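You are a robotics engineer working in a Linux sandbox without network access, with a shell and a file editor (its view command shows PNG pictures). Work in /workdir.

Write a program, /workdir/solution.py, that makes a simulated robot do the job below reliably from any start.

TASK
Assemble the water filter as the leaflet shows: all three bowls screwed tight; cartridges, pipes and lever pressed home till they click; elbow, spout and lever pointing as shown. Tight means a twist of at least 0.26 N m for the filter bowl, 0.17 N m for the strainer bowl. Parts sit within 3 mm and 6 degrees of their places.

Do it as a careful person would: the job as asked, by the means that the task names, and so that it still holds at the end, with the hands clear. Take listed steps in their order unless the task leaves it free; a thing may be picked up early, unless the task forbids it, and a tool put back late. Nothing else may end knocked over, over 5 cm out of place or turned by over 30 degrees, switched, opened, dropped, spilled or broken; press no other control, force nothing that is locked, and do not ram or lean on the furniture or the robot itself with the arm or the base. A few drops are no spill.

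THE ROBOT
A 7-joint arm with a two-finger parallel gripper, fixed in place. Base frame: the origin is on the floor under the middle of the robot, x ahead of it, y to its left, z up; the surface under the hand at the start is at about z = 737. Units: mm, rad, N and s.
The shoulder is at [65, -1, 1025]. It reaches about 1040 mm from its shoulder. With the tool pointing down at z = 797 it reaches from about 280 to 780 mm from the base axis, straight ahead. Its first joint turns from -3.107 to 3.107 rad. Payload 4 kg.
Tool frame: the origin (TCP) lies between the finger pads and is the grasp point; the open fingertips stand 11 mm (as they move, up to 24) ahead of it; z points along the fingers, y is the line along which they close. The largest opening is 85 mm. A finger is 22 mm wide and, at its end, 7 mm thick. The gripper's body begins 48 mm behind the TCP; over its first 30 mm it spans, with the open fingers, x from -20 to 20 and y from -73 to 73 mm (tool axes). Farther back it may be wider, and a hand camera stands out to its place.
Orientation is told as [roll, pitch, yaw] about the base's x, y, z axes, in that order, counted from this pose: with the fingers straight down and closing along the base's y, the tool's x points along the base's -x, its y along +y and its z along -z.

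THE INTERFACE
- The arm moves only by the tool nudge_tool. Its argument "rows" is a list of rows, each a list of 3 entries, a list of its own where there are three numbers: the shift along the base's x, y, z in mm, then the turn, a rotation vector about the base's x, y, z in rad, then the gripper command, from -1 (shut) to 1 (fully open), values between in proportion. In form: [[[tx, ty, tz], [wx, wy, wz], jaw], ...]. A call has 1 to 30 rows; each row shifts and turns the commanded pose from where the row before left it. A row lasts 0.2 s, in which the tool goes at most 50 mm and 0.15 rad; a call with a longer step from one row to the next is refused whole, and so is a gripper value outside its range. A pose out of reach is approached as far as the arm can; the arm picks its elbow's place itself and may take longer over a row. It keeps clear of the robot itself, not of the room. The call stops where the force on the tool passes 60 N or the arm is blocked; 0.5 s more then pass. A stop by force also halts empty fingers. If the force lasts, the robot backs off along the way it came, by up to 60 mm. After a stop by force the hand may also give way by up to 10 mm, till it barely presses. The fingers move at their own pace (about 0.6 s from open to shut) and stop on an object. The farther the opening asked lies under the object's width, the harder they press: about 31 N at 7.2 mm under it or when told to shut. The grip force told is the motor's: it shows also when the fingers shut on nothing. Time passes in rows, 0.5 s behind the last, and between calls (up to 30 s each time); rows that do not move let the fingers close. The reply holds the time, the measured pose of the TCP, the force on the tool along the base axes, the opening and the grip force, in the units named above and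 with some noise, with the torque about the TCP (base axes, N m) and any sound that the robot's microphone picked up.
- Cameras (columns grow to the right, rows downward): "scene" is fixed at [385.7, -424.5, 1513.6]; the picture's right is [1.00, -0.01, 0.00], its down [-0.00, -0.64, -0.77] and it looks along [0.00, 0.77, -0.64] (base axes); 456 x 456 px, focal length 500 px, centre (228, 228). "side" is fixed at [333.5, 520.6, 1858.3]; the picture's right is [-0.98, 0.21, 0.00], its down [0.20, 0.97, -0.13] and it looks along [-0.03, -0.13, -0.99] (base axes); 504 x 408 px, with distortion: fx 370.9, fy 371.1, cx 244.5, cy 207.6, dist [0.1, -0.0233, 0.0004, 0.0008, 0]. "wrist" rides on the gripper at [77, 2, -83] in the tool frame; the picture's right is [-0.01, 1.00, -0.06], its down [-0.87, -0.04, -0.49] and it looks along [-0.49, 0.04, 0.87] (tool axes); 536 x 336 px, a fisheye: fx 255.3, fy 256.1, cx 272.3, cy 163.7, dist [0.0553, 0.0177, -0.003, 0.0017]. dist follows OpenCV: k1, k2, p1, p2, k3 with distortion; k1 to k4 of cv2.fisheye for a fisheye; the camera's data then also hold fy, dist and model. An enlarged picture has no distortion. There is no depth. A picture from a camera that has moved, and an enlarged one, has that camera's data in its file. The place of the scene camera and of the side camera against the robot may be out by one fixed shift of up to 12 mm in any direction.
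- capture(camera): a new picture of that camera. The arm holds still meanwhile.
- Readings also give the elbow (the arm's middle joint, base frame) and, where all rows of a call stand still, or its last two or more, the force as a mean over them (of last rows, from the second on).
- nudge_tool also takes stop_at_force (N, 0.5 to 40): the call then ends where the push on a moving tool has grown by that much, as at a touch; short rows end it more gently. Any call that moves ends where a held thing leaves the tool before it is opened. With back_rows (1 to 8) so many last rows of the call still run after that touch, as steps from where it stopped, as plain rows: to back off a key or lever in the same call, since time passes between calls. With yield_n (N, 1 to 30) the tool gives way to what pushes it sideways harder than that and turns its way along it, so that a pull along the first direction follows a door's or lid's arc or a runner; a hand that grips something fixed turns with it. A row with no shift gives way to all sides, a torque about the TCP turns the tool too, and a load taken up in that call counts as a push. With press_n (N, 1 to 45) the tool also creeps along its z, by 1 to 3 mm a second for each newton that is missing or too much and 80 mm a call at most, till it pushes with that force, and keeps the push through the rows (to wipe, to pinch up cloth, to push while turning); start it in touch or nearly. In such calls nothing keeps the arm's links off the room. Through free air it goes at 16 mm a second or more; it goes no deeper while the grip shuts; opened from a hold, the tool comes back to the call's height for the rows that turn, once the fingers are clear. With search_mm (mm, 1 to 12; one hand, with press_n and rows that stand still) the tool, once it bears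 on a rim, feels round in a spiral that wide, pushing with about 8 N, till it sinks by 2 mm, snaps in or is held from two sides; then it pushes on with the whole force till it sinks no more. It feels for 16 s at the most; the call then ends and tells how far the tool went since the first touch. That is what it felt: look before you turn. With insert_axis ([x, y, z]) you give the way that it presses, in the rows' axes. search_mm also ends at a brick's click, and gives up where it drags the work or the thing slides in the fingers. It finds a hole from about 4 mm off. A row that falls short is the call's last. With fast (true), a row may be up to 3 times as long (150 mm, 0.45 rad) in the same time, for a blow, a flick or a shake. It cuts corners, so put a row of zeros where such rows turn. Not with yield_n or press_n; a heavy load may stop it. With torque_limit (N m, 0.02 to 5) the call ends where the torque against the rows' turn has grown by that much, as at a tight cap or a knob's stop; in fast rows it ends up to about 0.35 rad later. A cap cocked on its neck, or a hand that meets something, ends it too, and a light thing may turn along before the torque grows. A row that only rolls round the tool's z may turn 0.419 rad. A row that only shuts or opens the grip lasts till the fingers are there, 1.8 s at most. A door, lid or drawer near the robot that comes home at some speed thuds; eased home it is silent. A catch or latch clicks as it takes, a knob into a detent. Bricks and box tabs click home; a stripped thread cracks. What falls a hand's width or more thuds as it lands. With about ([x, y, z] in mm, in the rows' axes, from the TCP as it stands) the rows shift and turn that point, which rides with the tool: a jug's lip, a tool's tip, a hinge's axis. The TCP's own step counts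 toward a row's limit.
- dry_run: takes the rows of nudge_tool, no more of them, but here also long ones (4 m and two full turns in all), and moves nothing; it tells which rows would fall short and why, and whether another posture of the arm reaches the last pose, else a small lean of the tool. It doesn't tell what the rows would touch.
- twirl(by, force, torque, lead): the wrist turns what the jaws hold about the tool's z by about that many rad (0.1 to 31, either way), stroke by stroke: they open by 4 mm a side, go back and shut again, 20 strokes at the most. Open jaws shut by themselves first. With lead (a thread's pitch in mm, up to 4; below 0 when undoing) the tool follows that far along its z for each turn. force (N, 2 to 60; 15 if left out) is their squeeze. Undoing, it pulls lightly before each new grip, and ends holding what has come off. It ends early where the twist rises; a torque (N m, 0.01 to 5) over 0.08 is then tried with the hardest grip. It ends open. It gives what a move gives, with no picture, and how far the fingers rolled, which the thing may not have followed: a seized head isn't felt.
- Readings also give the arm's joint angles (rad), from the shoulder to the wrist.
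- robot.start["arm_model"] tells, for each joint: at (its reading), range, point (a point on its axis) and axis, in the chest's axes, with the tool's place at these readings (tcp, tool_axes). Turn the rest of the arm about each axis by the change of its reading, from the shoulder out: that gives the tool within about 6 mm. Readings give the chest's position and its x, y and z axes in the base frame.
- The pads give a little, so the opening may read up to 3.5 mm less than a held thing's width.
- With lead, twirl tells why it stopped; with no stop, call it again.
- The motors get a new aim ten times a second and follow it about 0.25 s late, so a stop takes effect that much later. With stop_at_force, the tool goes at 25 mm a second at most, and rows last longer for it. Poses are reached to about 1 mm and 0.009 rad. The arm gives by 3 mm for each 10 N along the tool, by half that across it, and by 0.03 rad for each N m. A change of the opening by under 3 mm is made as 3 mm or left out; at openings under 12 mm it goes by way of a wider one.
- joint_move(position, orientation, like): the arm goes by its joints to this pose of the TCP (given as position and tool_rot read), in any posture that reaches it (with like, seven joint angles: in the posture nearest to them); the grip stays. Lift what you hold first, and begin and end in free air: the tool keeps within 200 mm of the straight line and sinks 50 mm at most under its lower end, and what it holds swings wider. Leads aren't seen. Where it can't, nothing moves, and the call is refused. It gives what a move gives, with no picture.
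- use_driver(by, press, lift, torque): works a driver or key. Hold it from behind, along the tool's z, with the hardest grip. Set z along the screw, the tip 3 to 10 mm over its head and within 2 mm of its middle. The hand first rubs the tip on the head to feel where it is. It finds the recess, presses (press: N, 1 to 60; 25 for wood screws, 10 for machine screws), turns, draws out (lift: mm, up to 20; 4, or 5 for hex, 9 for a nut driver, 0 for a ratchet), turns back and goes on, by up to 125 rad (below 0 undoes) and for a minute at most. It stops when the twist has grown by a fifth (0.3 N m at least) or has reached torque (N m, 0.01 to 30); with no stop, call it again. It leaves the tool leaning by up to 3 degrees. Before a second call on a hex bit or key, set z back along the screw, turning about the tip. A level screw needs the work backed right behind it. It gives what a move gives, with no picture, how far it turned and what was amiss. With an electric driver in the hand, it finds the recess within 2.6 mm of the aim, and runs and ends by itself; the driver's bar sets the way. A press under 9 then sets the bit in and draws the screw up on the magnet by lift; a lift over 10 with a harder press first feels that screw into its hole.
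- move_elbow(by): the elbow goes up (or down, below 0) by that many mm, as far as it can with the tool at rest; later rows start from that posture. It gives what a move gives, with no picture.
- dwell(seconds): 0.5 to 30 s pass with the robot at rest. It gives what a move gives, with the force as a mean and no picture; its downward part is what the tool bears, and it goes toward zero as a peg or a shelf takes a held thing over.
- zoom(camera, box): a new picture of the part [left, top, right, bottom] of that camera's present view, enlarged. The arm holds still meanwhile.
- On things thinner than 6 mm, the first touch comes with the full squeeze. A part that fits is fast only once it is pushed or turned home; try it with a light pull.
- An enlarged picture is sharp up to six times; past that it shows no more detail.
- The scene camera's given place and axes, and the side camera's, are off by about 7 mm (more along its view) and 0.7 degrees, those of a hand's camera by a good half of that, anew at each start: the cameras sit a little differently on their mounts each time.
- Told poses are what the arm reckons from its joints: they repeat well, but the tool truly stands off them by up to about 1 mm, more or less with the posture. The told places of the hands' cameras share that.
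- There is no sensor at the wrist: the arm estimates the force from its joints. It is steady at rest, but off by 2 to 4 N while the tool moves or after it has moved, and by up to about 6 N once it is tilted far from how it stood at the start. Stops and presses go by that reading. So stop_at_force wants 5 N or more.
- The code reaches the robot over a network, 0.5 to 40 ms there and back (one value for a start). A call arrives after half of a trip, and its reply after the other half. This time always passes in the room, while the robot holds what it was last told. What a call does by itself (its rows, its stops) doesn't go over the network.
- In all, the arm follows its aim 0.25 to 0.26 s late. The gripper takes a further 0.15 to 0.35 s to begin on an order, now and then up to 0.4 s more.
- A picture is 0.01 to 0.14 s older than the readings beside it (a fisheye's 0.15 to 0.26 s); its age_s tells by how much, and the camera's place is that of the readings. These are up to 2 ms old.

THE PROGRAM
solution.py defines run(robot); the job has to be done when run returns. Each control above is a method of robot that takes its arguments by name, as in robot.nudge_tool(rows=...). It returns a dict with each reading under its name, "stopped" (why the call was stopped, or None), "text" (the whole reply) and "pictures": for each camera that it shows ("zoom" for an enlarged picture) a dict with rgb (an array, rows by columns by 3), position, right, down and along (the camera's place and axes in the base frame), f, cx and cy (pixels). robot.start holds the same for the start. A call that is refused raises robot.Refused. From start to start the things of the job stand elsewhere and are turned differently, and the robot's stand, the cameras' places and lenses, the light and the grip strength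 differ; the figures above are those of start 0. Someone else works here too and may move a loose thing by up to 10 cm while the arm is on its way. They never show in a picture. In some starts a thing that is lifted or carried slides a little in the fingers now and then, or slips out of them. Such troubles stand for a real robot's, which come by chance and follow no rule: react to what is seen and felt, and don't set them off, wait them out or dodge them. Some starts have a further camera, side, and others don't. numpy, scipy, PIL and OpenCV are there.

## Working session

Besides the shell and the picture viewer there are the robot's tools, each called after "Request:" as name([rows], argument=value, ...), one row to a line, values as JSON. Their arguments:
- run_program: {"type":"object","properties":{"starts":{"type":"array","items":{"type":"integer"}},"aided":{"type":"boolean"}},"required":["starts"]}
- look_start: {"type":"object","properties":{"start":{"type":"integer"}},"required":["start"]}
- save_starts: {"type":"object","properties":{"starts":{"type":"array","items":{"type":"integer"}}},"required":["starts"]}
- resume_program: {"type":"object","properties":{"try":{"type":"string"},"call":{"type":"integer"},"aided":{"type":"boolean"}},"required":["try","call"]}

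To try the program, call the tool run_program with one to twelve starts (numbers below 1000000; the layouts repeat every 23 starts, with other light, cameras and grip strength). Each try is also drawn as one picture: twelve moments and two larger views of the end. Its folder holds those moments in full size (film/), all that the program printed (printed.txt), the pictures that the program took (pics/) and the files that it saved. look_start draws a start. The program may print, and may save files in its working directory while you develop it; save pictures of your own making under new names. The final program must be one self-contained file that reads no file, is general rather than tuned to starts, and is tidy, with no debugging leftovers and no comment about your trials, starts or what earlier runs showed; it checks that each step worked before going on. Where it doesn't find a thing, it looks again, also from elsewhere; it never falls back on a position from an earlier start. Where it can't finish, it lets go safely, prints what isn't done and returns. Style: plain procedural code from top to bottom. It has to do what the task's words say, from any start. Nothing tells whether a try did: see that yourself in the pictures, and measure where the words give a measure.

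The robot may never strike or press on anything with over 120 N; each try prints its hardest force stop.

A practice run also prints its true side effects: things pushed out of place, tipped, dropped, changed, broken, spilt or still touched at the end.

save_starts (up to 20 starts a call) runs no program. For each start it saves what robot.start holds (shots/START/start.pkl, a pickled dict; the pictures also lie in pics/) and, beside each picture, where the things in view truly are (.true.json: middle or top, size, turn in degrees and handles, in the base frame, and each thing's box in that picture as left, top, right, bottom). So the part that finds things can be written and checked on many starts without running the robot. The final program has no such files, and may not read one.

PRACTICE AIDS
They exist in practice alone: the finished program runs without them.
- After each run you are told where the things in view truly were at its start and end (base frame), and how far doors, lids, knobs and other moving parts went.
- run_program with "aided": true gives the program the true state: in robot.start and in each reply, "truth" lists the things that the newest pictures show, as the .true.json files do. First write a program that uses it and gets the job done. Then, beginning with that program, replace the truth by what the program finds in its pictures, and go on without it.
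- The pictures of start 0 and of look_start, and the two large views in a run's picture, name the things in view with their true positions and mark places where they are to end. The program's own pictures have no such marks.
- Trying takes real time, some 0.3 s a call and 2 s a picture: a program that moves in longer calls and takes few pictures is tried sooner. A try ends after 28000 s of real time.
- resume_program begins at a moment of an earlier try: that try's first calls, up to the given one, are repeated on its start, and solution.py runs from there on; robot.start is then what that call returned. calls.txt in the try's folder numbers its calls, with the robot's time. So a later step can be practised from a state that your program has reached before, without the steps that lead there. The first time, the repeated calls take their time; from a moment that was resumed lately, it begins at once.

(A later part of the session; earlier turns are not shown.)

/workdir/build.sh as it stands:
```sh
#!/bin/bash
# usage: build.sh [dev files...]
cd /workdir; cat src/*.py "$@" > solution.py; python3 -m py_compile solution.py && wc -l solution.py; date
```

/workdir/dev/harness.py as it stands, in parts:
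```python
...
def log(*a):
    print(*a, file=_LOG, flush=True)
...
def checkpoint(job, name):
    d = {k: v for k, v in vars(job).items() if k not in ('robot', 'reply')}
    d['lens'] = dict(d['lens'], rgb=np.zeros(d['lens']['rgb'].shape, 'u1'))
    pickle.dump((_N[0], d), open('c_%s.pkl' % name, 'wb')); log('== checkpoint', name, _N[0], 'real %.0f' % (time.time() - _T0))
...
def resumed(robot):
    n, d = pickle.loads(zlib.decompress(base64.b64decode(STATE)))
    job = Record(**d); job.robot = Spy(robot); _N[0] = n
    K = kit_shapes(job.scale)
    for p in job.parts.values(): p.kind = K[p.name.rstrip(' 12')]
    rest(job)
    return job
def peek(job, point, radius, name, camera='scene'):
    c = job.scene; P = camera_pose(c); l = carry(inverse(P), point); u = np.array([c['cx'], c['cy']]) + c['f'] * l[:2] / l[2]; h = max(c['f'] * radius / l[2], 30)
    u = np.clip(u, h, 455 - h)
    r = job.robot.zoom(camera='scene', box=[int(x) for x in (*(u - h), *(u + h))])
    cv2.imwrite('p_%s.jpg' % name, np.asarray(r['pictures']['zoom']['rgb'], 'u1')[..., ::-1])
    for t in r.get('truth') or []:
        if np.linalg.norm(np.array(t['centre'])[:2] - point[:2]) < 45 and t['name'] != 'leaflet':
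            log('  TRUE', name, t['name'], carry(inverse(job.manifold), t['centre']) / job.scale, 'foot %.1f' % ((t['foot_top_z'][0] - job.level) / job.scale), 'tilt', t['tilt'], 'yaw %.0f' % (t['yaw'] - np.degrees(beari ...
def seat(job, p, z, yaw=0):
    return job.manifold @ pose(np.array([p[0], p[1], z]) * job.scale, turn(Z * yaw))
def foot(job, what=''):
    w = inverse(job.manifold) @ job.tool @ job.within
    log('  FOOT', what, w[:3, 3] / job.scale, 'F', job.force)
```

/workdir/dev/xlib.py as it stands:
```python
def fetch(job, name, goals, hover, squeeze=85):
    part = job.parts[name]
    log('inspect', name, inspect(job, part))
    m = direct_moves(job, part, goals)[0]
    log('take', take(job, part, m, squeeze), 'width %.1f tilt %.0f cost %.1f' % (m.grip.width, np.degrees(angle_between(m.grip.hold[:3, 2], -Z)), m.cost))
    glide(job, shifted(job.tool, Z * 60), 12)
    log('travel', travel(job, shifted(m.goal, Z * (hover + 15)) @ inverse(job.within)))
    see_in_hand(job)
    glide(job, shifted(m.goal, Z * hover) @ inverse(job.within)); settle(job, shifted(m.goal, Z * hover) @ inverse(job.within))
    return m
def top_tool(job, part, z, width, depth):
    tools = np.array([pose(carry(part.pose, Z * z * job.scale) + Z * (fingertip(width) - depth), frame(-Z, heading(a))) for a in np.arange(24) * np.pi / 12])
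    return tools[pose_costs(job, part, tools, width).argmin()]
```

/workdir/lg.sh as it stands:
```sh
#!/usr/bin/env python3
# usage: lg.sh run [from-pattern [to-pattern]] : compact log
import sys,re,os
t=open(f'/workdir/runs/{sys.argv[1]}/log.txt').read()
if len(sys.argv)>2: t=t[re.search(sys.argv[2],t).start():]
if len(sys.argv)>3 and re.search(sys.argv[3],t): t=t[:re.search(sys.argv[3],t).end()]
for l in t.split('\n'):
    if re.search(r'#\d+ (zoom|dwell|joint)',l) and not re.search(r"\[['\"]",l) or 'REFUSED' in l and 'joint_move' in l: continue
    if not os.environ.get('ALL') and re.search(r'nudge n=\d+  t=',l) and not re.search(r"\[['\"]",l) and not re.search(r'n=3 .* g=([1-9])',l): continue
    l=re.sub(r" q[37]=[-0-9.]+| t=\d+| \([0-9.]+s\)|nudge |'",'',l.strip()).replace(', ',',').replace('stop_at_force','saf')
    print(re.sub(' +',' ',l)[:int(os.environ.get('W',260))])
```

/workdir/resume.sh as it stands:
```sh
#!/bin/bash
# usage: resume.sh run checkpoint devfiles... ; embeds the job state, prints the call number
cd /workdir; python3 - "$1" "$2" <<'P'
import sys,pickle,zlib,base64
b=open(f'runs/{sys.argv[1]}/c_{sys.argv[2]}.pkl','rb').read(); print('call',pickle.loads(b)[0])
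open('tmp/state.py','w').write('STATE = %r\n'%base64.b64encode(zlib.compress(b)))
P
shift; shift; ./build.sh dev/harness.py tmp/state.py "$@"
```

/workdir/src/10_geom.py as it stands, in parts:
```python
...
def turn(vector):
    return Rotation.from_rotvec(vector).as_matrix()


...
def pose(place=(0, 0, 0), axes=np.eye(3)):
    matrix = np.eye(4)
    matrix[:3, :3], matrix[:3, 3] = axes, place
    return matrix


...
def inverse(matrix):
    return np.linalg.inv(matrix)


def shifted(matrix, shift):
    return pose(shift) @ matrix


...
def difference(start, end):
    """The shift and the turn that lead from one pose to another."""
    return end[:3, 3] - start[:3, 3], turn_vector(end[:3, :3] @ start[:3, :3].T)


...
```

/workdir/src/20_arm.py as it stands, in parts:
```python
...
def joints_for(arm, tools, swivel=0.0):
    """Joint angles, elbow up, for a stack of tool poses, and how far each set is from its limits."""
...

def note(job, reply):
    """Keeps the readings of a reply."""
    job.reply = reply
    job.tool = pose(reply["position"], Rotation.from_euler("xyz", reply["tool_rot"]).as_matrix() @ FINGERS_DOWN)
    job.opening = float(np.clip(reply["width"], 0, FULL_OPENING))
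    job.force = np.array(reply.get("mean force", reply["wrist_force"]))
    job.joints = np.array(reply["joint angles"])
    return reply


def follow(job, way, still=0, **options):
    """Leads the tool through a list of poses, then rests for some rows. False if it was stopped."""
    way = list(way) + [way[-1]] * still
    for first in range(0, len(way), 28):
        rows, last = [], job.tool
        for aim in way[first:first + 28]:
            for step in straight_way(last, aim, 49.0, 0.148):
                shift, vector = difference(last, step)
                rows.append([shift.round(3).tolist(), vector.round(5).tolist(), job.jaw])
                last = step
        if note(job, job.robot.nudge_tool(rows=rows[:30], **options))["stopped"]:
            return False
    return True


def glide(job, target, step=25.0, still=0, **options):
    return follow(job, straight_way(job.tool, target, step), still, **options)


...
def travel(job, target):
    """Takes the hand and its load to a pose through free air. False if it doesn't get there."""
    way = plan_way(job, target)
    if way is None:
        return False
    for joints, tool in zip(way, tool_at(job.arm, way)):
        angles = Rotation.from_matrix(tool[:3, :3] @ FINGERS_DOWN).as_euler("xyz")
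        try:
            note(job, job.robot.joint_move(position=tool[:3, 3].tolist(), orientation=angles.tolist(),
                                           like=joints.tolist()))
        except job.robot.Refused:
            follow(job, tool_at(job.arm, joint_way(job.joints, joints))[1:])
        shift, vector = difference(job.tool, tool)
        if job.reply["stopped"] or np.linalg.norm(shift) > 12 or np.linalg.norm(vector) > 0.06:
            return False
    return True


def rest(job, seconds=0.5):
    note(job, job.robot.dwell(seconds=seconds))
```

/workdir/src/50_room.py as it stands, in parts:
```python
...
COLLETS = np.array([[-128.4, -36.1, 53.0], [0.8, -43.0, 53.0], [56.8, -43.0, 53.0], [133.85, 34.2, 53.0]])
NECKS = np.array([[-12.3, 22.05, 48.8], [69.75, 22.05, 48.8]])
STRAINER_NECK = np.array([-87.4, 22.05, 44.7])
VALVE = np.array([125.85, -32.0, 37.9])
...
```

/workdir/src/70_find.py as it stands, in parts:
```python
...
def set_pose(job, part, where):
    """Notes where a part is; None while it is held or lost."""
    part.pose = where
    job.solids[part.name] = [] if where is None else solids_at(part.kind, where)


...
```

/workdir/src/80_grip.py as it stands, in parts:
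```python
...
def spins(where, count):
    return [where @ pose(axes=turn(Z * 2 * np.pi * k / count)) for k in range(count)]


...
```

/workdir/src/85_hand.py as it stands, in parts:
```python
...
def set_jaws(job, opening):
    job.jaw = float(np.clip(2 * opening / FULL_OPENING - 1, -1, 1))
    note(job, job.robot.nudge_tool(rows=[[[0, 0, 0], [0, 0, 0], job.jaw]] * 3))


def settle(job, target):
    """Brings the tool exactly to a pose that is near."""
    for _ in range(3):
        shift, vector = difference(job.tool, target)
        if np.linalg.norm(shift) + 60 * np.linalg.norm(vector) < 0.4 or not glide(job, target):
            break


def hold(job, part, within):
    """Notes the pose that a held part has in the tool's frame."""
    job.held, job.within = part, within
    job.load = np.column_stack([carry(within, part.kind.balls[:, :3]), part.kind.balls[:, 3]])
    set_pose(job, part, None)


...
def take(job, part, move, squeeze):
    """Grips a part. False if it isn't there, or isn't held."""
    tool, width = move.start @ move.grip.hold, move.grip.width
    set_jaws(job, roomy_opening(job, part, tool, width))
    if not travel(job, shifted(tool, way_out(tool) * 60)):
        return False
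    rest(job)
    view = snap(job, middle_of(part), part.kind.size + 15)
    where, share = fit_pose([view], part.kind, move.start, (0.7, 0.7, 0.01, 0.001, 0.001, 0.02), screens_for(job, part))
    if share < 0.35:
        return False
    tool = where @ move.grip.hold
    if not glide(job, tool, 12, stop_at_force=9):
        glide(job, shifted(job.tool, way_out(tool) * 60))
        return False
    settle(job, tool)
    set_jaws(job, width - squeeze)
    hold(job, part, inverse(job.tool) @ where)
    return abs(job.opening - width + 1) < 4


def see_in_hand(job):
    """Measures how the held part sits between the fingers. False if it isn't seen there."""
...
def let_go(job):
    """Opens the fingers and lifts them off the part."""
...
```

```bash
cd /workdir
sed -n '/#113 /,/#118 /p;/#123 /,/#130 /p' runs/011_start5/log.txt | cut -c1-130; sed -n '72,75p;81,84p' runs/011_start5/calls.txt | cut -c1-260
```

```text
   #113 nudge n=6 {'stop_at_force': 9} t=266 p=[232.7, 462.8, 774.4] F=[0.4, 1.4, -0.5] M=[0.03, 0.04, 0.04] w=53.1 g=0.0 q3=-0.07
   #114 nudge n=1  t=266 p=[233.8, 462.9, 775.5] F=[0.8, 1.5, -0.8] M=[0.01, 0.15, 0.03] w=53.6 g=0.1 q3=-0.07 q7=2.33  (0.3s)
   #115 nudge n=1  t=267 p=[232.8, 462.9, 774.5] F=[0.7, 1.5, -0.9] M=[0.02, 0.07, 0.04] w=53.1 g=0.2 q3=-0.07 q7=2.33  (0.3s)
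   #116 nudge n=1  t=268 p=[233.4, 461.6, 775.4] F=[0.5, 1.3, -1.2] M=[-0.05, 0.05, 0.06] w=53.6 g=0.1 q3=-0.07 q7=2.33  (0.3s)
   #117 nudge n=3  t=270 p=[233.7, 461.8, 774.6] F=[0.3, 1.16, -1.27] M=[-0.07, -0.03, 0.04] w=31.7 g=69.5 q3=-0.07 q7=2.33  (0.9s
take True width 31.7 tilt 60 cost 0.8
   #118 nudge n=6  t=271 p=[233.4, 461.4, 834.7] F=[1.0, 0.0, -2.1] M=[0.12, 0.23, -0.14] w=31.7 g=69.1 q3=-0.06 q7=2.28  (0.9s)
   #123 nudge n=1  t=280 p=[490.1, 218.8, 872.0] F=[-0.2, -1.0, 1.1] M=[0.08, 0.26, 0.17] w=31.7 g=69.0 q3=0.00 q7=0.59  (1.2s)
   #124 nudge n=1  t=280 p=[490.4, 218.2, 871.3] F=[0.1, -0.7, 0.8] M=[0.06, 0.27, 0.07] w=31.7 g=69.4 q3=0.00 q7=0.58  (1.1s)
   #125 nudge n=1  t=281 p=[490.5, 218.1, 870.8] F=[-0.2, -0.8, 0.9] M=[0.02, 0.33, 0.13] w=31.7 g=69.9 q3=0.00 q7=0.60  (1.2s)
   #126 nudge n=1  t=282 p=[490.4, 218.2, 870.9] F=[-0.3, -1.2, 1.4] M=[0.05, 0.42, 0.16] w=31.7 g=69.4 q3=0.00 q7=0.58  (1.1s)
   #127 nudge n=28 {'stop_at_force': 6} t=285 p=[490.1, 218.3, 861.8] F=[-0.6, -1.5, 3.0] M=[0.13, 0.29, 0.2] w=31.7 g=69.4 q3=0.0
   #128 dwell n=0 {'seconds': 0.5} t=286 p=[490.1, 218.3, 861.8] F=[-0.51, -1.67, 3.06] M=[0.09, 0.26, 0.19] w=31.7 g=69.1 q3=0.00
  FOOT  [-12.28  21.94  43.52] F [-0.51 -1.67  3.06]
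   #129 nudge n=3  t=288 p=[490.2, 217.6, 860.9] F=[-0.4, -1.24, 1.95] M=[0.15, 0.38, 0.16] w=54.7 g=0.0 q3=0.01 q7=0.57  (3.1s)
   #130 nudge n=5  t=289 p=[489.9, 217.5, 921.5] F=[-1.5, -1.1, 0.3] M=[-0.03, 0.25, 0.07] w=54.7 g=0.1 q3=-0.00 q7=0.66  (1.9s)
72 182.2 s joint_move
73 183.2 s dwell
74 183.2 s zoom
75 185.7 s joint_move
81 198.6 s zoom
82 201.5 s nudge_tool
83 202.2 s nudge_tool
84 203.0 s nudge_tool
```

```bash
cd /workdir && cat > dev/x2.py <<'E'
def zero(job, n=1, **o):
    return note(job, job.robot.nudge_tool(rows=[[[0, 0, 0], [0, 0, 0], job.jaw]] * n, **o))
def run(robot):
    job = resumed(robot)
    t0 = job.tool; P = []
    for i in range(14):
        zero(job, 1 if i < 8 else 4); d = difference(t0, job.tool); P.append([*d[0], *(d[1] * 1000)])
    for i in range(12):
        note(job, job.robot.nudge_tool(rows=[[[0, 0, 3 if i % 2 == 0 else -3], [0, 0, 0], job.jaw]])); d = difference(t0, job.tool); P.append([*d[0], *(d[1] * 1000)])
    log(np.array(P).T.round(1))
    for k, name in enumerate(('white cartridge', 'black cartridge')):
        m = fetch(job, name, spins(seat(job, NECKS[k], 33), 24), 17)
        if k == 0:
            zero(job, 6, press_n=45, insert_axis=[0, 0, -1], search_mm=3); foot(job)
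        else:
            glide(job, shifted(job.tool, -Z * 32), 1.5, stop_at_force=40); foot(job)
        see_in_hand(job); foot(job)
        let_go(job)
        peek(job, m.goal[:3, 3] + 40 * Z, 80, name[:5])
    rest(job); checkpoint(job, 'cartridges')
E
./resume.sh 011_start5 rings dev/xlib.py dev/x2.py
```

```text
call 100
1365 solution.py
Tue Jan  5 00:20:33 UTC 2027
```

Request:
resume_program(try="011_start5", call=100, aided=true)

```text
start 5: the program ran to its end; ended at 385 s after 93 calls; force stops 0; side effects: none; picture: runs/012_start5/film.png
truly, at the start (base frame, mm): filter manifold middle [490.0, 183.0, 773.0], turned -46.0 degrees; seal ring middle [206.0, 324.0, 762.0], turned -46.0 degrees; seal ring middle [265.0, 263.0, 762.0], turned -46.0 degrees; strainer gauze middle [569.0, -89.0, 769.0], turned 30.0 degrees; white cartridge middle [213.0, 467.0, 763.0], turned 168.0 degrees; black cartridge middle [332.0, 412.0, 763.0], turned -24.0 degrees; filter bowl middle [91.0, 457.0, 774.0], turned 126.0 degrees; filter bowl middle [369.0, 497.0, 774.0], turned -112.0 degrees; strainer bowl middle [436.0, 63.0, 765.0], turned -132.0 degrees; link pipe middle [712.0, -4.0, 783.0], turned 129.0 degrees; inlet elbow middle [679.0, -145.0, 753.0], turned 125.0 degrees; curved spout middle [792.0, 3.0, 830.0], turned -51.0 degrees; tap lever middle [744.0, -153.0, 757.0], turned -44.0 degrees; leaflet middle [616.0, 306.0, 881.0], turned -46.0 degrees; seal rest middle [236.0, 294.0, 753.0], turned -46.0 degrees
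truly, at the end (base frame, mm): filter manifold middle [490.0, 183.0, 773.0], turned -46.0 degrees; seal ring middle [496.0, 208.0, 782.0], turned 179.0 degrees; seal ring middle [555.0, 147.0, 782.0], turned -180.0 degrees; strainer gauze middle [569.0, -89.0, 769.0], turned 30.0 degrees; white cartridge middle [497.0, 208.0, 829.0], turned 119.0 degrees; black cartridge middle [555.0, 148.0, 828.0], turned -106.0 degrees; filter bowl middle [91.0, 457.0, 774.0], turned 126.0 degrees; filter bowl middle [369.0, 497.0, 774.0], turned -112.0 degrees; strainer bowl middle [436.0, 63.0, 765.0], turned -132.0 degrees; link pipe middle [712.0, -4.0, 783.0], turned 129.0 degrees; inlet elbow middle [679.0, -145.0, 753.0], turned 125.0 degrees; curved spout middle [792.0, 3.0, 830.0], turned -51.0 degrees; tap lever middle [744.0, -153.0, 757.0], turned -44.0 degrees; leaflet middle [616.0, 306.0, 881.0], turned -46.0 degrees; pipe rack middle [768.0, -24.0, 758.0], turned -51.0 degrees; seal rest middle [236.0, 294.0, 753.0], turned -46.0 degrees
```

```bash
cd /workdir && r=$(ls -t runs | head -1); echo $r; W=330 ./lg.sh $r | grep -v -E "filter manifold|seal ring|inspect"
```

```text
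012_start5
[[ 0. 0. 0. 0. 0. 0. 0. 0. 0. 0. 0. 0. 0. 0. 0.2 0. 0.3 0.4 0.6 0.3 0.3 0.5 0.3 -0.1 0.7 0.2]
[ 0. 0. 0. 0. 0. 0. 0. 0. 0. 0. 0. 0. 0. 0. -0.2 -0.1 -0.1 -0.1 -0.2 -0.2 -0.2 -0.2 -0.4 -0.2 -0.1 -0.3]
[ 0. 0. 0. 0. 0. 0. 0. 0. 0. 0. 0. 0. 0. 0. 3.5 -0.5 3.1 -0.1 3.6 -0.1 2.7 -0.3 3.2 -0.2 3.3 -0.4]
[ 0. 0. 0. 0. 0. 0. 0. 0. 1.4 0. 1.4 0. 0. 0. 1.4 1.5 1.4 0. 1.4 1.5 1.4 0. 1.4 1.5 1.4 1.5]
[ 0. 0. 0. 0. 0. 0. 0. 0. -1.4 0. -1.4 0. 0. 0. -1.4 1.4 -1.4 0. -1.4 1.4 -1.4 0. -1.4 1.4 -1.4 1.4]
[ 0. 0. 0. 0. 0. 0. 0. 0. -0.3 0. -0.3 0. 0. 0. -0.3 -0. -0.3 0. -0.3 -0. -0.3 0. -0.3 -0. -0.3 -0. ]]
fit take v[139] q=0.73 d=[-0.06 -0.36 0. ] rot=[-0.0,-0.0,-0.003]
#140 n=6 {saf: 9} p=[232.7,463.0,775.1] F=[0.3,1.0,-0.5] M=[-0.04,-0.03,0.12] w=53.6 g=0.1 
#144 n=3 p=[233.2,463.0,775.5] F=[0.01,1.11,-1.21] M=[-0.06,0.07,0.02] w=31.7 g=70.7 
take True width 31.7 tilt 60 cost 0.8
travel True
fit see_in_hand v[150] q=0.80 d=[-0.88 1.24 0.48] rot=[0.004,0.002,-0.001]
#155 n=6 {press_n: 45,insert_axis: [0,0,-1],search_mm: 3} p=[490.7,220.1,848.8] F=[-2.15,-0.77,10.9] M=[-0.02,0.32,0.29] w=31.7 g=70.8 [the tool went since the first touch: [-0.3,1.4,-11.9],heard: snap,stopped in row 6: it sank and bears again,or is held from two sides; the commanded pose is now the measured one]
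FOOT [-11.24 21.47 32.02] F [-2.15 -0.77 10.9 ]
fit see_in_hand v[157] q=0.78 d=[0.15 0.01 0.24] rot=[0.003,-0.001,0.0]
FOOT [-11.21 21.7 32.26] F [-3.54 -1.62 1.23]
TRUE white white cartridge [-12.08 22.36 80.9 ] foot 32.7 tilt 1 yaw 165
fit take v[171] q=0.89 d=[ 0.1 0.47 -0. ] rot=[0.0,0.0,-0.001]
#172 n=6 {saf: 9} p=[299.1,426.8,775.8] F=[0.8,0.3,0.1] M=[-0.13,0.23,0.01] w=44.0 g=0.1 
#176 n=3 p=[297.9,427.5,775.8] F=[0.66,0.27,-0.09] M=[-0.06,0.32,-0.03] w=32.3 g=70.6 
take True width 31.7 tilt 60 cost 0.8
travel True
fit see_in_hand v[182] q=0.83 d=[ 0.65 0.27 -0.06] rot=[0.006,-0.003,-0.002]
#187 n=22 {saf: 40} p=[551.2,135.5,864.9] F=[-4.9,-5.7,29.2] M=[-0.08,0.42,0.3] w=32.3 g=71.0 [heard: snap]
FOOT [69.6 22.34 31.65] F [-4.9 -5.7 29.2]
fit see_in_hand v[189] q=0.81 d=[0.39 0.14 0.16] rot=[0.004,-0.003,-0.001]
FOOT [69.74 22.95 31.81] F [-4.81 -5.49 29.41]
TRUE black black cartridge [69.97 22.08 79.92] foot 32.7 tilt 0 yaw -60
== checkpoint cartridges 193 real 249
```

```bash
cd /workdir
python3 - <<'E'
s=open('/workdir/src/20_arm.py').read()
s=s.replace('''def note(job, reply):
    """Keeps the readings of a reply."""''','''def note(job, reply, aim=None):
    """Keeps the readings of a reply, and the commanded pose, from which the next rows count."""''')
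s=s.replace('''    job.joints = np.array(reply["joint angles"])
''','''    job.joints = np.array(reply["joint angles"])
    job.aim = job.tool
    if aim is not None and not reply["stopped"]:
        shift, vector = difference(job.tool, aim)
        if np.linalg.norm(shift) < 2:
            job.aim = pose(job.tool[:3, 3] + 0.7 * shift, turn(0.7 * vector) @ job.tool[:3, :3])
''')
s=s.replace('rows, last = [], job.tool','rows, last = [], job.aim').replace('**options))["stopped"]:','**options), last)["stopped"]:')
s=s.replace('like=joints.tolist()))','like=joints.tolist()), tool)').replace('note(job, job.robot.dwell(seconds=seconds))','note(job, job.robot.dwell(seconds=seconds), job.aim)')
open('/workdir/src/20_arm.py','w').write(s)
s=open('/workdir/src/85_hand.py').read()
s=s.replace('job.jaw]] * 3))','job.jaw]] * 3), job.aim)')
a=s.index('def settle'); b=s.index('def hold(')
s=(s[:a]+s[b:]).replace('    settle(job, tool)\n','')
open('/workdir/src/85_hand.py','w').write(s)
s=open('/workdir/dev/xlib.py').read()
s=s.replace("; settle(job, shifted(m.goal, Z * hover) @ inverse(job.within))","; foot(job)")
s+='''def zero(job, n=1, **o):
    return note(job, job.robot.nudge_tool(rows=[[[0, 0, 0], [0, 0, 0], job.jaw]] * n, **o))
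def regrip(job, part, z, width, depth):
    t = top_tool(job, part, z, width, depth); set_jaws(job, width + 16); travel(job, shifted(t, Z * 50)); glide(job, t, 12, stop_at_force=9); return t
'''
open('/workdir/dev/xlib.py','w').write(s)
E
cat > dev/x2.py <<'E'
def run(robot):
    job = resumed(robot)
    for k in (0, 1):
        name = 'filter bowl %d' % (k + 1); part = job.parts[name]
        m = fetch(job, name, spins(seat(job, NECKS[k], 40), 24), 104)
        glide(job, shifted(m.goal, Z * 14) @ inverse(job.within), 12, stop_at_force=8); see_in_hand(job); glide(job, shifted(m.goal, Z * 12) @ inverse(job.within))
        glide(job, shifted(job.aim, -Z * 25), 1.0, stop_at_force=6); foot(job)
        let_go(job)
        peek(job, m.goal[:3, 3] + 40 * Z, 80, 'b%d' % k)
        t = regrip(job, part, 108, 54, 26); z0 = job.tool[2, 3]
        if k == 0: checkpoint(job, 'bowl_on')
        for i in range(6):
            r = note(job, job.robot.twirl(by=4.0 if k == 0 else 25, force=20, torque=0.32, lead=3.0)); log(' dz %.1f' % (job.tool[2, 3] - z0))
            peek(job, m.goal[:3, 3] + 40 * Z, 80, 'b%d_t' % k)
            if r['stopped']: break
        set_jaws(job, 72); glide(job, shifted(job.tool, Z * 50))
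    rest(job); checkpoint(job, 'bowls')
E
sed -i 's/job = Record(\*\*d); job.robot/job = Record(**d); job.aim = job.tool; job.robot/' dev/harness.py
./resume.sh 012_start5 cartridges dev/xlib.py dev/x2.py
```

```text
call 193
1362 solution.py
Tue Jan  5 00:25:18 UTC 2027
```

Request:
resume_program(try="012_start5", call=193, aided=true)

```text
start 5: the program ran to its end; ended at 712 s after 84 calls; force stops 0; side effects: none; picture: runs/013_start5/film.png
truly, at the start (base frame, mm): filter manifold middle [490.0, 183.0, 773.0], turned -46.0 degrees; seal ring middle [206.0, 324.0, 762.0], turned -46.0 degrees; seal ring middle [265.0, 263.0, 762.0], turned -46.0 degrees; strainer gauze middle [569.0, -89.0, 769.0], turned 30.0 degrees; white cartridge middle [213.0, 467.0, 763.0], turned 168.0 degrees; black cartridge middle [332.0, 412.0, 763.0], turned -24.0 degrees; filter bowl middle [91.0, 457.0, 774.0], turned 126.0 degrees; filter bowl middle [369.0, 497.0, 774.0], turned -112.0 degrees; strainer bowl middle [436.0, 63.0, 765.0], turned -132.0 degrees; link pipe middle [712.0, -4.0, 783.0], turned 129.0 degrees; inlet elbow middle [679.0, -145.0, 753.0], turned 125.0 degrees; curved spout middle [792.0, 3.0, 830.0], turned -51.0 degrees; tap lever middle [744.0, -153.0, 757.0], turned -44.0 degrees; leaflet middle [616.0, 306.0, 881.0], turned -46.0 degrees; seal rest middle [236.0, 294.0, 753.0], turned -46.0 degrees
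truly, at the end (base frame, mm): filter manifold middle [489.0, 184.0, 773.0], turned -50.0 degrees; seal ring middle [497.0, 208.0, 782.0], turned 175.0 degrees; seal ring middle [551.0, 143.0, 782.0], turned 177.0 degrees; strainer gauze middle [569.0, -89.0, 769.0], turned 30.0 degrees; white cartridge middle [498.0, 208.0, 829.0], turned 116.0 degrees; black cartridge middle [552.0, 144.0, 828.0], turned -109.0 degrees; filter bowl middle [498.0, 208.0, 839.0], turned 4.0 degrees; filter bowl middle [552.0, 144.0, 839.0], turned -7.0 degrees; strainer bowl middle [436.0, 63.0, 765.0], turned -132.0 degrees; link pipe middle [712.0, -4.0, 783.0], turned 129.0 degrees; inlet elbow middle [679.0, -145.0, 753.0], turned 125.0 degrees; curved spout middle [792.0, 3.0, 830.0], turned -51.0 degrees; tap lever middle [744.0, -153.0, 757.0], turned -44.0 degrees; leaflet middle [616.0, 306.0, 881.0], turned -46.0 degrees; pipe rack middle [768.0, -24.0, 758.0], turned -51.0 degrees; seal rest middle [236.0, 294.0, 753.0], turned -46.0 degrees
```

```bash
cd /workdir && r=$(ls -t runs | head -1); echo $r; W=420 ./lg.sh $r | grep -v -E "filter manifold|seal ring|inspect|cartridge"
```

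```text
013_start5
fit take v[205] q=0.76 d=[ 0.01 -0.19 0. ] rot=[-0.0,-0.0,-0.002]
#206 n=5 {saf: 9} p=[91.8,461.2,783.5] F=[-0.9,0.1,-0.1] M=[0.01,0.0,0.17] w=76.8 g=0.0 
#207 n=3 p=[91.7,461.3,783.5] F=[-0.97,0.1,0.15] M=[0.04,0.01,0.14] w=54.4 g=69.9 
take True width 54.3 tilt 75 cost 2.0
travel True
fit see_in_hand v[212] q=0.79 d=[-0.4 0.44 0.43] rot=[-0.008,-0.002,-0.0]
FOOT [-12.45 21.33 142.16] F [-2.4 -2. -0.9]
#214 n=8 {saf: 8} p=[491.8,215.8,858.6] F=[-0.8,-1.1,-0.6] M=[-0.06,0.26,0.15] w=54.1 g=70.5 
fit see_in_hand v[216] q=0.78 d=[-0.1 0.98 0.31] rot=[0.008,0.006,0.002]
#218 n=25 {saf: 6} p=[492.5,216.2,849.2] F=[-0.5,-1.0,1.8] M=[-0.12,0.54,0.32] w=54.1 g=70.4 ["stopped in row 11: the force on the tool changed by as much as was asked; the commanded pose now lies on the rows line,as far along as the tool got"]
FOOT [-12.5 22.63 44.6 ] F [-0.5 -1. 1.8]
TRUE b0 filter bowl [-11.37 21.67 97.62] foot 43.5 tilt 0 yaw 150
#226 n=5 {saf: 9} p=[497.3,208.9,896.6] F=[0.3,0.0,0.1] M=[-0.01,0.01,0.11] w=70.1 g=0.0 
== checkpoint bowl_on 226 real 216
#227 twirl n=0 {by: 4.0,force: 20,torque: 0.32,lead: 3.0} p=[497.2,207.2,895.1] F=[-0.04,0.88,0.76] M=[-0.19,0.13,-0.04] w=68.0 g=0.1 [fingers rolled: 3.997,strokes: 3]
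dz -1.5
TRUE b0_t filter bowl [-11.37 21.67 95.65] foot 41.6 tilt 0 yaw -79
#229 twirl n=0 {by: 4.0,force: 20,torque: 0.32,lead: 3.0} p=[497.3,206.9,893.6] F=[-0.15,0.56,0.72] M=[-0.05,0.05,0.02] w=68.0 g=0.0 [fingers rolled: 3.997,strokes: 3]
dz -3.0
TRUE b0_t filter bowl [-11.37 21.67 93.68] foot 40.6 tilt 0 yaw 51
#231 twirl n=0 {by: 4.0,force: 20,torque: 0.32,lead: 3.0} p=[497.6,207.4,891.9] F=[0.88,0.34,-0.75] M=[0.02,0.13,0.08] w=66.9 g=0.1 [fingers rolled: 3.997,strokes: 3]
dz -4.7
TRUE b0_t filter bowl [-11.37 21.67 91.72] foot 38.6 tilt 0 yaw 182
#233 twirl n=0 {by: 4.0,force: 20,torque: 0.32,lead: 3.0} p=[497.0,207.2,890.9] F=[0.85,0.51,0.11] M=[-0.04,0.28,-0.01] w=67.5 g=0.0 [fingers rolled: 1.833,strokes: 3,stopped: the twist at the wrist rose to the torque asked for]
dz -5.7
TRUE b0_t filter bowl [-11.37 21.67 90.73] foot 36.7 tilt 0 yaw 51
fit take v[247] q=0.71 d=[-0.25 -0.26 -0. ] rot=[0.0,-0.0,0.002]
#248 n=6 {saf: 9} p=[356.3,464.9,777.5] F=[0.6,-0.3,0.2] M=[0.11,0.03,0.29] w=62.4 g=0.0 
#249 n=3 p=[356.2,464.8,777.8] F=[0.64,-0.23,0.47] M=[0.03,0.05,0.29] w=54.7 g=69.5 
take True width 54.3 tilt 45 cost 1.0
travel True
fit see_in_hand v[255] q=0.79 d=[0.1 1.1 0.71] rot=[-0.026,0.001,-0.0]
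FOOT [ 70.13 22.01 142.16] F [1.9 0.4 0.5]
#257 n=8 {saf: 8} p=[555.4,144.0,890.4] F=[1.4,-0.5,-0.4] M=[0.06,0.06,0.3] w=54.7 g=69.5 
fit see_in_hand v[259] q=0.85 d=[0.16 0.07 0.26] rot=[0.004,0.001,-0.0]
#261 n=25 {saf: 6} p=[555.5,143.8,886.1] F=[1.6,-0.3,0.8] M=[-0.01,0.08,0.32] w=54.7 g=69.5 ["stopped in row 7: the force on the tool changed by as much as was asked; the commanded pose now lies on the rows line,as far along as the tool got"]
FOOT [70.21 22.09 49.7 ] F [ 1.6 -0.3 0.8]
TRUE b1 filter bowl [ 70.64 24.17 102.53] foot 47.5 tilt 2 yaw -45
#268 n=5 {saf: 9} p=[554.9,148.0,900.8] F=[0.4,-0.3,1.1] M=[0.07,0.09,0.05] w=70.4 g=0.1 
#269 twirl n=0 {by: 25,force: 20,torque: 0.32,lead: 3.0} p=[552.1,144.6,897.3] F=[0.37,0.77,-0.48] M=[-0.03,0.13,-0.02] w=68.8 g=0.0 [fingers rolled: 15.708,strokes: 6]
dz -3.5
TRUE b1_t filter bowl [70.03 17.91 91.72] foot 37.6 tilt 0 yaw 136
#271 twirl n=0 {by: 25,force: 20,torque: 0.32,lead: 3.0} p=[551.8,144.2,898.2] F=[0.46,0.54,0.13] M=[-0.03,0.15,0.05] w=68.0 g=0.1 [fingers rolled: 1.658,strokes: 3,stopped: the twist at the wrist rose to the torque asked for]
dz -2.6
TRUE b1_t filter bowl [70.73 17.22 90.73] foot 36.7 tilt 0 yaw 39
== checkpoint bowls 275 real 697
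```

```bash
cd /workdir
grep -E "#(2[0-9][0-9]) " runs/013_start5/log.txt | grep -v zoom | sed -E 's/^ *#([0-9]+) (.)[a-z]+ n=([0-9]+).* t=([0-9]+).*\(([0-9.]+)s\)/\1\2 t\4 \5s;/' | tr '\n' ' '
cat > dev/x2.py <<'E'
def run(robot):
    job = resumed(robot)
    part = job.parts['filter bowl 1']; set_pose(job, part, seat(job, NECKS[0], 36.7)); p = part.pose[:3, 3] + 40 * Z
    t = regrip(job, part, 108, 54, 26)
    peek(job, p, 80, 'a')
    set_jaws(job, 0); rest(job, 2); log('M0', job.reply['moment'], [k for k in job.reply if 'mean' in k])
    for i in range(7):
        glide(job, job.aim @ pose(axes=turn(Z * 0.012)), still=5); log('roll %.3f' % difference(t, job.tool)[1][2], job.reply['moment'], job.force)
    peek(job, p, 80, 'b')
    set_jaws(job, 68)
    for q in (0.32, 0.4, 0.55, 0.8, 1.2):
        r = note(job, job.robot.twirl(by=3.0, force=20, torque=q, lead=3.0))
        peek(job, p, 80, 'q')
E
./resume.sh 013_start5 bowls dev/xlib.py dev/x2.py
```

```text
200d t405 0.5s; 202n t409 2.3s; 203j t419 4.9s; 204d t420 0.8s; 206n t423 1.7s; 207n t425 1.6s; 208n t427 1.7s; 209n t433 6.9s; 210j t437 4.3s; 211d t438 0.9s; 213n t439 0.8s; 214n t443 3.8s; 215d t444 1.2s; 217n t444 0.8s; 218n t447 7.3s; 219n t449 2.3s; 220n t450 0.8s; 222n t452 0.8s; 223j t453 0.7s; 224j t460 3.1s; 225j t461 0.6s; 226n t463 1.4s; 227t t484 57.3s; 229t t504 56.6s; 231t t526 55.4s; 233t t551 51.8s; 235n t552 0.5s; 236n t553 0.5s; 237j t559 2.4s; 238j t560 0.4s; 239d t561 0.4s; 241j t564 1.2s; 242d t565 0.4s; 244n t569 1.7s; 245j t578 4.1s; 246d t579 0.5s; 248n t582 1.4s; 249n t583 1.1s; 250n t585 1.8s; 251j t587 1.6s; 252n t592 5.1s; 253j t594 1.7s; 254d t595 0.9s; 256n t596 0.7s; 257n t600 3.4s; 258d t601 0.9s; 260n t602 0.7s; 261n t604 4.4s; 262n t606 2.9s; 263n t607 0.7s; 265n t609 0.7s; 266j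 t610 0.8s; 267j t617 3.5s; 268n t620 1.3s; 269t t683 148.6s; 271t t708 53.1s; 273n t710 0.6s; 274n t711 0.6s; 275d t712 0.5s; call 275
1358 solution.py
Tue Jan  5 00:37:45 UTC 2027
```

Request:
resume_program(try="013_start5", call=275, aided=true)

```text
start 5: the program ran to its end; ended at 803 s after 27 calls; force stops 0; side effects: the hand isn't clear of wf bowl; picture: runs/014_start5/film.png
truly, at the start (base frame, mm): filter manifold middle [490.0, 183.0, 773.0], turned -46.0 degrees; seal ring middle [206.0, 324.0, 762.0], turned -46.0 degrees; seal ring middle [265.0, 263.0, 762.0], turned -46.0 degrees; strainer gauze middle [569.0, -89.0, 769.0], turned 30.0 degrees; white cartridge middle [213.0, 467.0, 763.0], turned 168.0 degrees; black cartridge middle [332.0, 412.0, 763.0], turned -24.0 degrees; filter bowl middle [91.0, 457.0, 774.0], turned 126.0 degrees; filter bowl middle [369.0, 497.0, 774.0], turned -112.0 degrees; strainer bowl middle [436.0, 63.0, 765.0], turned -132.0 degrees; link pipe middle [712.0, -4.0, 783.0], turned 129.0 degrees; inlet elbow middle [679.0, -145.0, 753.0], turned 125.0 degrees; curved spout middle [792.0, 3.0, 830.0], turned -51.0 degrees; tap lever middle [744.0, -153.0, 757.0], turned -44.0 degrees; leaflet middle [616.0, 306.0, 881.0], turned -46.0 degrees; seal rest middle [236.0, 294.0, 753.0], turned -46.0 degrees
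truly, at the end (base frame, mm): filter manifold middle [445.0, 176.0, 773.0], turned -68.0 degrees; seal ring middle [460.0, 196.0, 782.0], turned 158.0 degrees; seal ring middle [493.0, 118.0, 782.0], turned 159.0 degrees; strainer gauze middle [569.0, -89.0, 769.0], turned 30.0 degrees; white cartridge middle [461.0, 196.0, 829.0], turned 98.0 degrees; black cartridge middle [492.0, 119.0, 828.0], turned -127.0 degrees; filter bowl middle [461.0, 196.0, 839.0], turned -13.0 degrees; filter bowl middle [492.0, 119.0, 839.0], turned -21.0 degrees; strainer bowl middle [354.0, 122.0, 765.0], turned -36.0 degrees; link pipe middle [712.0, -4.0, 783.0], turned 129.0 degrees; inlet elbow middle [679.0, -145.0, 753.0], turned 125.0 degrees; curved spout middle [792.0, 3.0, 830.0], turned -51.0 degrees; tap lever middle [744.0, -153.0, 757.0], turned -44.0 degrees; leaflet middle [622.0, 309.0, 881.0], turned -46.0 degrees; seal rest middle [236.0, 294.0, 753.0], turned -46.0 degrees; pipe rack middle [768.0, -24.0, 758.0], turned -51.0 degrees
```

```bash
cd /workdir; r=$(ls -t runs | head -1); echo $r; W=420 ./lg.sh $r | grep -v -E "seal ring|inspect|cartridge"
```

```text
014_start5
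#280 n=5 {saf: 9} p=[496.5,208.0,888.5] F=[0.7,-0.4,-0.2] M=[0.06,0.15,-0.02] w=69.1 g=0.0 
TRUE a filter manifold [-2.04 0.24 25.85] foot -0.7 tilt 0 yaw -4
TRUE a filter bowl [-12.09 23.75 90.73] foot 36.7 tilt 0 yaw 48
#282 n=3 p=[497.6,208.2,888.9] F=[2.3,-0.16,-0.36] M=[0.06,0.21,-0.04] w=54.1 g=70.2 
M0 [0.07,0.2,-0.02] [mean force]
roll -0.003 [0.06,0.2,0.23] [ 3.23 -0.1 -0.51]
roll -0.007 [0.04,0.19,0.42] [ 3.29 -0.35 -0.5 ]
roll -0.007 [0.03,0.21,0.76] [ 3.45 -0.7 -0.52]
roll -0.007 [0.04,0.2,1.02] [ 3.57 -0.97 -0.52]
roll -0.016 [0.06,0.23,1.33] [ 2.95 -1.99 -0.24]
roll -0.025 [0.06,0.14,1.27] [ 2.9 -1.89 -0.5 ]
roll -0.033 [0.11,0.14,1.48] [ 1.9 -3.57 -0.19]
TRUE b filter manifold [-2.02 -1.15 25.85] foot -0.7 tilt 0 yaw -6
TRUE b filter bowl [-12.08 22.36 90.73] foot 36.7 tilt 0 yaw 47
#293 twirl n=0 {by: 3.0,force: 20,torque: 0.32,lead: 3.0} p=[495.9,208.0,889.2] F=[-0.24,-0.46,0.04] M=[0.01,0.16,-0.03] w=68.0 g=0.0 [fingers rolled: 0.017,strokes: 2,stopped: the twist at the wrist rose to the torque asked for]
TRUE q filter manifold [-4.75 -5.35 25.85] foot -0.7 tilt 0 yaw -8
TRUE q filter bowl [-13.41 18.17 90.73] foot 36.7 tilt 0 yaw 45
#295 twirl n=0 {by: 3.0,force: 20,torque: 0.4,lead: 3.0} p=[485.5,206.1,890.8] F=[-0.51,0.72,-0.28] M=[-0.11,0.2,-0.04] w=68.0 g=0.0 [fingers rolled: 0.035,strokes: 2,stopped: the twist at the wrist rose to the torque asked for]
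TRUE q filter manifold [-10.18 -15.16 25.85] foot -0.7 tilt 0 yaw -12
TRUE q filter bowl [-16.76 9.08 90.73] foot 36.7 tilt 0 yaw 41
#297 twirl n=0 {by: 3.0,force: 20,torque: 0.55,lead: 3.0} p=[478.6,205.8,892.5] F=[0.82,0.22,-0.56] M=[0.1,0.12,-0.03] w=66.9 g=0.1 [fingers rolled: 0.017,strokes: 2,stopped: the twist at the wrist rose to the torque asked for]
TRUE q filter manifold [-12.88 -20.76 25.85] foot -0.7 tilt 0 yaw -15
TRUE q filter bowl [-18.78 4.19 90.73] foot 36.7 tilt 0 yaw 38
#299 twirl n=0 {by: 3.0,force: 20,torque: 0.8,lead: 3.0} p=[473.8,205.8,893.3] F=[-0.65,0.38,-0.9] M=[-0.07,0.16,-0.01] w=67.2 g=0.1 [fingers rolled: 0.017,strokes: 2,stopped: the twist at the wrist rose to the torque asked for]
TRUE q filter bowl [-21.49 -1.41 90.73] foot 37.6 tilt 0 yaw 38
#301 twirl n=0 {by: 3.0,force: 20,torque: 1.2,lead: 3.0} p=[465.6,207.2,895.1] F=[-0.47,0.88,-0.97] M=[-0.11,0.26,-0.02] w=68.5 g=0.1 [fingers rolled: 0.035,strokes: 2,stopped: the twist at the wrist rose to the torque asked for]
TRUE q filter bowl [-28.31 -11.24 90.73] foot 36.7 tilt 0 yaw 33
```

```bash
cd /workdir
cat >> dev/xlib.py <<'E'
def wind(job, t, q7):
    j, _ = joints_for(job.arm, t[None]); s = np.sign(job.arm.axes[6] @ job.arm.tool[:3, 2])
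    return t @ pose(axes=turn(Z * s * (q7 * s - j[0, 6])))
def roll(job, angle, step, lead=0, still=0, **o):
    n = int(np.ceil(abs(angle) / step)); a = angle / n; ax = job.aim[:3, 2]
    rows = [[(ax * a * lead / 2 / np.pi).tolist(), (ax * a).tolist(), job.jaw]] * n + [[[0, 0, 0], [0, 0, 0], job.jaw]] * still
    return note(job, job.robot.nudge_tool(rows=rows, **o), job.aim @ pose(Z * angle * lead / 2 / np.pi, turn(Z * angle)))
E
cat > dev/x2.py <<'E'
def screwtest(job, part, h, w, strokes, lead):
    t = wind(job, top_tool(job, part, h, w, 22), -2.3); p = part.pose[:3, 3] + 30 * Z
    set_jaws(job, w + 14); travel(job, shifted(t, Z * 50)); glide(job, t, 12, stop_at_force=9)
    for s in range(strokes + 2):
        set_jaws(job, w - 3)
        if s < strokes: roll(job, 4.6, 0.3, lead, torque_limit=0.25)
        else:
            o = []
            for i in range(30):
                roll(job, 0.15, 0.05, lead); o.append(job.reply['moment'][2])
                if o[-1] > 0.6: break
            log('M', o, job.force)
            if o[-1] > 0.6: break
        peek(job, p, 80, 'a')
        set_jaws(job, w + 10); roll(job, -4.6, 0.4)
    set_jaws(job, w + 14); glide(job, shifted(job.tool, Z * 50)); peek(job, p, 80, part.name[:3])
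def e1(job):
    m = fetch(job, 'seal ring 1', spins(seat(job, NECKS[0], 38), 24), 14, 2.0)
    glide(job, m.goal @ inverse(job.within), 2); let_go(job)
    m = fetch(job, 'filter bowl 1', spins(seat(job, NECKS[0], 40), 24), 13)
    glide(job, shifted(job.aim, -Z * 16), 1.0, stop_at_force=6); foot(job); let_go(job)
    screwtest(job, job.parts['filter bowl 1'], 108, 54.3, 2, 3)
def e2(job):
    m = fetch(job, 'strainer gauze', spins(seat(job, STRAINER_NECK, 33), 24), 16)
    glide(job, shifted(job.aim, -Z * 22), 1.0, stop_at_force=6); foot(job); let_go(job); peek(job, m.goal[:3, 3], 60, 'gauze')
    m = fetch(job, 'strainer bowl', spins(seat(job, STRAINER_NECK, 36), 24), 50)
    glide(job, shifted(job.aim, -Z * 38), 10, stop_at_force=6)
    glide(job, shifted(job.aim, -Z * 18), 1.0, stop_at_force=6); foot(job); let_go(job); peek(job, m.goal[:3, 3], 60, 'a')
    screwtest(job, job.parts['strainer bowl'], 56, 37.2, 1, 3)
def push(job, name, goals, hover):
    m = fetch(job, name, goals, hover)
    see_in_hand(job); glide(job, shifted(m.goal, Z * (hover - 2)) @ inverse(job.within))
    zero(job, 6, press_n=45, insert_axis=[0, 0, -1], search_mm=3); foot(job); see_in_hand(job); foot(job)
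    let_go(job); peek(job, m.goal[:3, 3] + Z * 20, 60, name[:4])
def run(robot):
    job = resumed(robot); job.solids.pop('unseen')
    for f in (lambda j: push(j, 'link pipe', spins(seat(j, COLLETS[1:3].mean(0), 35), 2), 24), lambda j: push(j, 'inlet elbow', spins(seat(j, COLLETS[0], 35, np.pi), 24), 24),
              lambda j: push(j, 'tap lever', [seat(j, VALVE, 39, -np.pi / 2)], 18), lambda j: push(j, 'curved spout', [seat(j, COLLETS[3], 35)], 24), e1, e2):
        try: f(job)
        except Exception: log(traceback.format_exc()[-400:]); glide(job, shifted(job.tool, Z * 80))
E
./resume.sh 009_start5 stock dev/xlib.py dev/x2.py
```

```text
call 42
1392 solution.py
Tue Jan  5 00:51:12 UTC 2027
```

Request:
resume_program(try="009_start5", call=42, aided=true)

```text
start 5: the program ran to its end; ended at 570 s after 245 calls; force stops 0; side effects: none; picture: runs/015_start5/film.png
truly, at the start (base frame, mm): filter manifold middle [490.0, 183.0, 773.0], turned -46.0 degrees; seal ring middle [206.0, 324.0, 762.0], turned -46.0 degrees; seal ring middle [265.0, 263.0, 762.0], turned -46.0 degrees; strainer gauze middle [569.0, -89.0, 769.0], turned 30.0 degrees; white cartridge middle [213.0, 467.0, 763.0], turned 168.0 degrees; black cartridge middle [332.0, 412.0, 763.0], turned -24.0 degrees; filter bowl middle [91.0, 457.0, 774.0], turned 126.0 degrees; filter bowl middle [369.0, 497.0, 774.0], turned -112.0 degrees; strainer bowl middle [436.0, 63.0, 765.0], turned -132.0 degrees; link pipe middle [712.0, -4.0, 783.0], turned 129.0 degrees; inlet elbow middle [679.0, -145.0, 753.0], turned 125.0 degrees; curved spout middle [792.0, 3.0, 830.0], turned -51.0 degrees; tap lever middle [744.0, -153.0, 757.0], turned -44.0 degrees; leaflet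 middle [616.0, 306.0, 881.0], turned -46.0 degrees; seal rest middle [236.0, 294.0, 753.0], turned -46.0 degrees
truly, at the end (base frame, mm): filter manifold middle [489.0, 183.0, 773.0], turned -46.0 degrees; seal ring middle [497.0, 208.0, 782.0], turned -78.0 degrees; seal ring middle [265.0, 263.0, 762.0], turned -46.0 degrees; strainer gauze middle [569.0, -89.0, 769.0], turned 30.0 degrees; white cartridge middle [213.0, 467.0, 763.0], turned 168.0 degrees; black cartridge middle [332.0, 412.0, 763.0], turned -24.0 degrees; filter bowl middle [524.0, 141.0, 822.0], turned -161.0 degrees; filter bowl middle [369.0, 497.0, 774.0], turned -112.0 degrees; strainer bowl middle [436.0, 63.0, 765.0], turned -132.0 degrees; link pipe middle [479.0, 132.0, 813.0], turned 134.0 degrees; inlet elbow middle [387.0, 249.0, 809.0], turned 173.0 degrees; curved spout middle [631.0, 86.0, 860.0], turned -46.0 degrees; tap lever middle [545.0, 59.0, 797.0], turned -46.0 degrees; leaflet middle [616.0, 306.0, 881.0], turned -46.0 degrees; seal rest middle [236.0, 294.0, 753.0], turned -46.0 degrees
```

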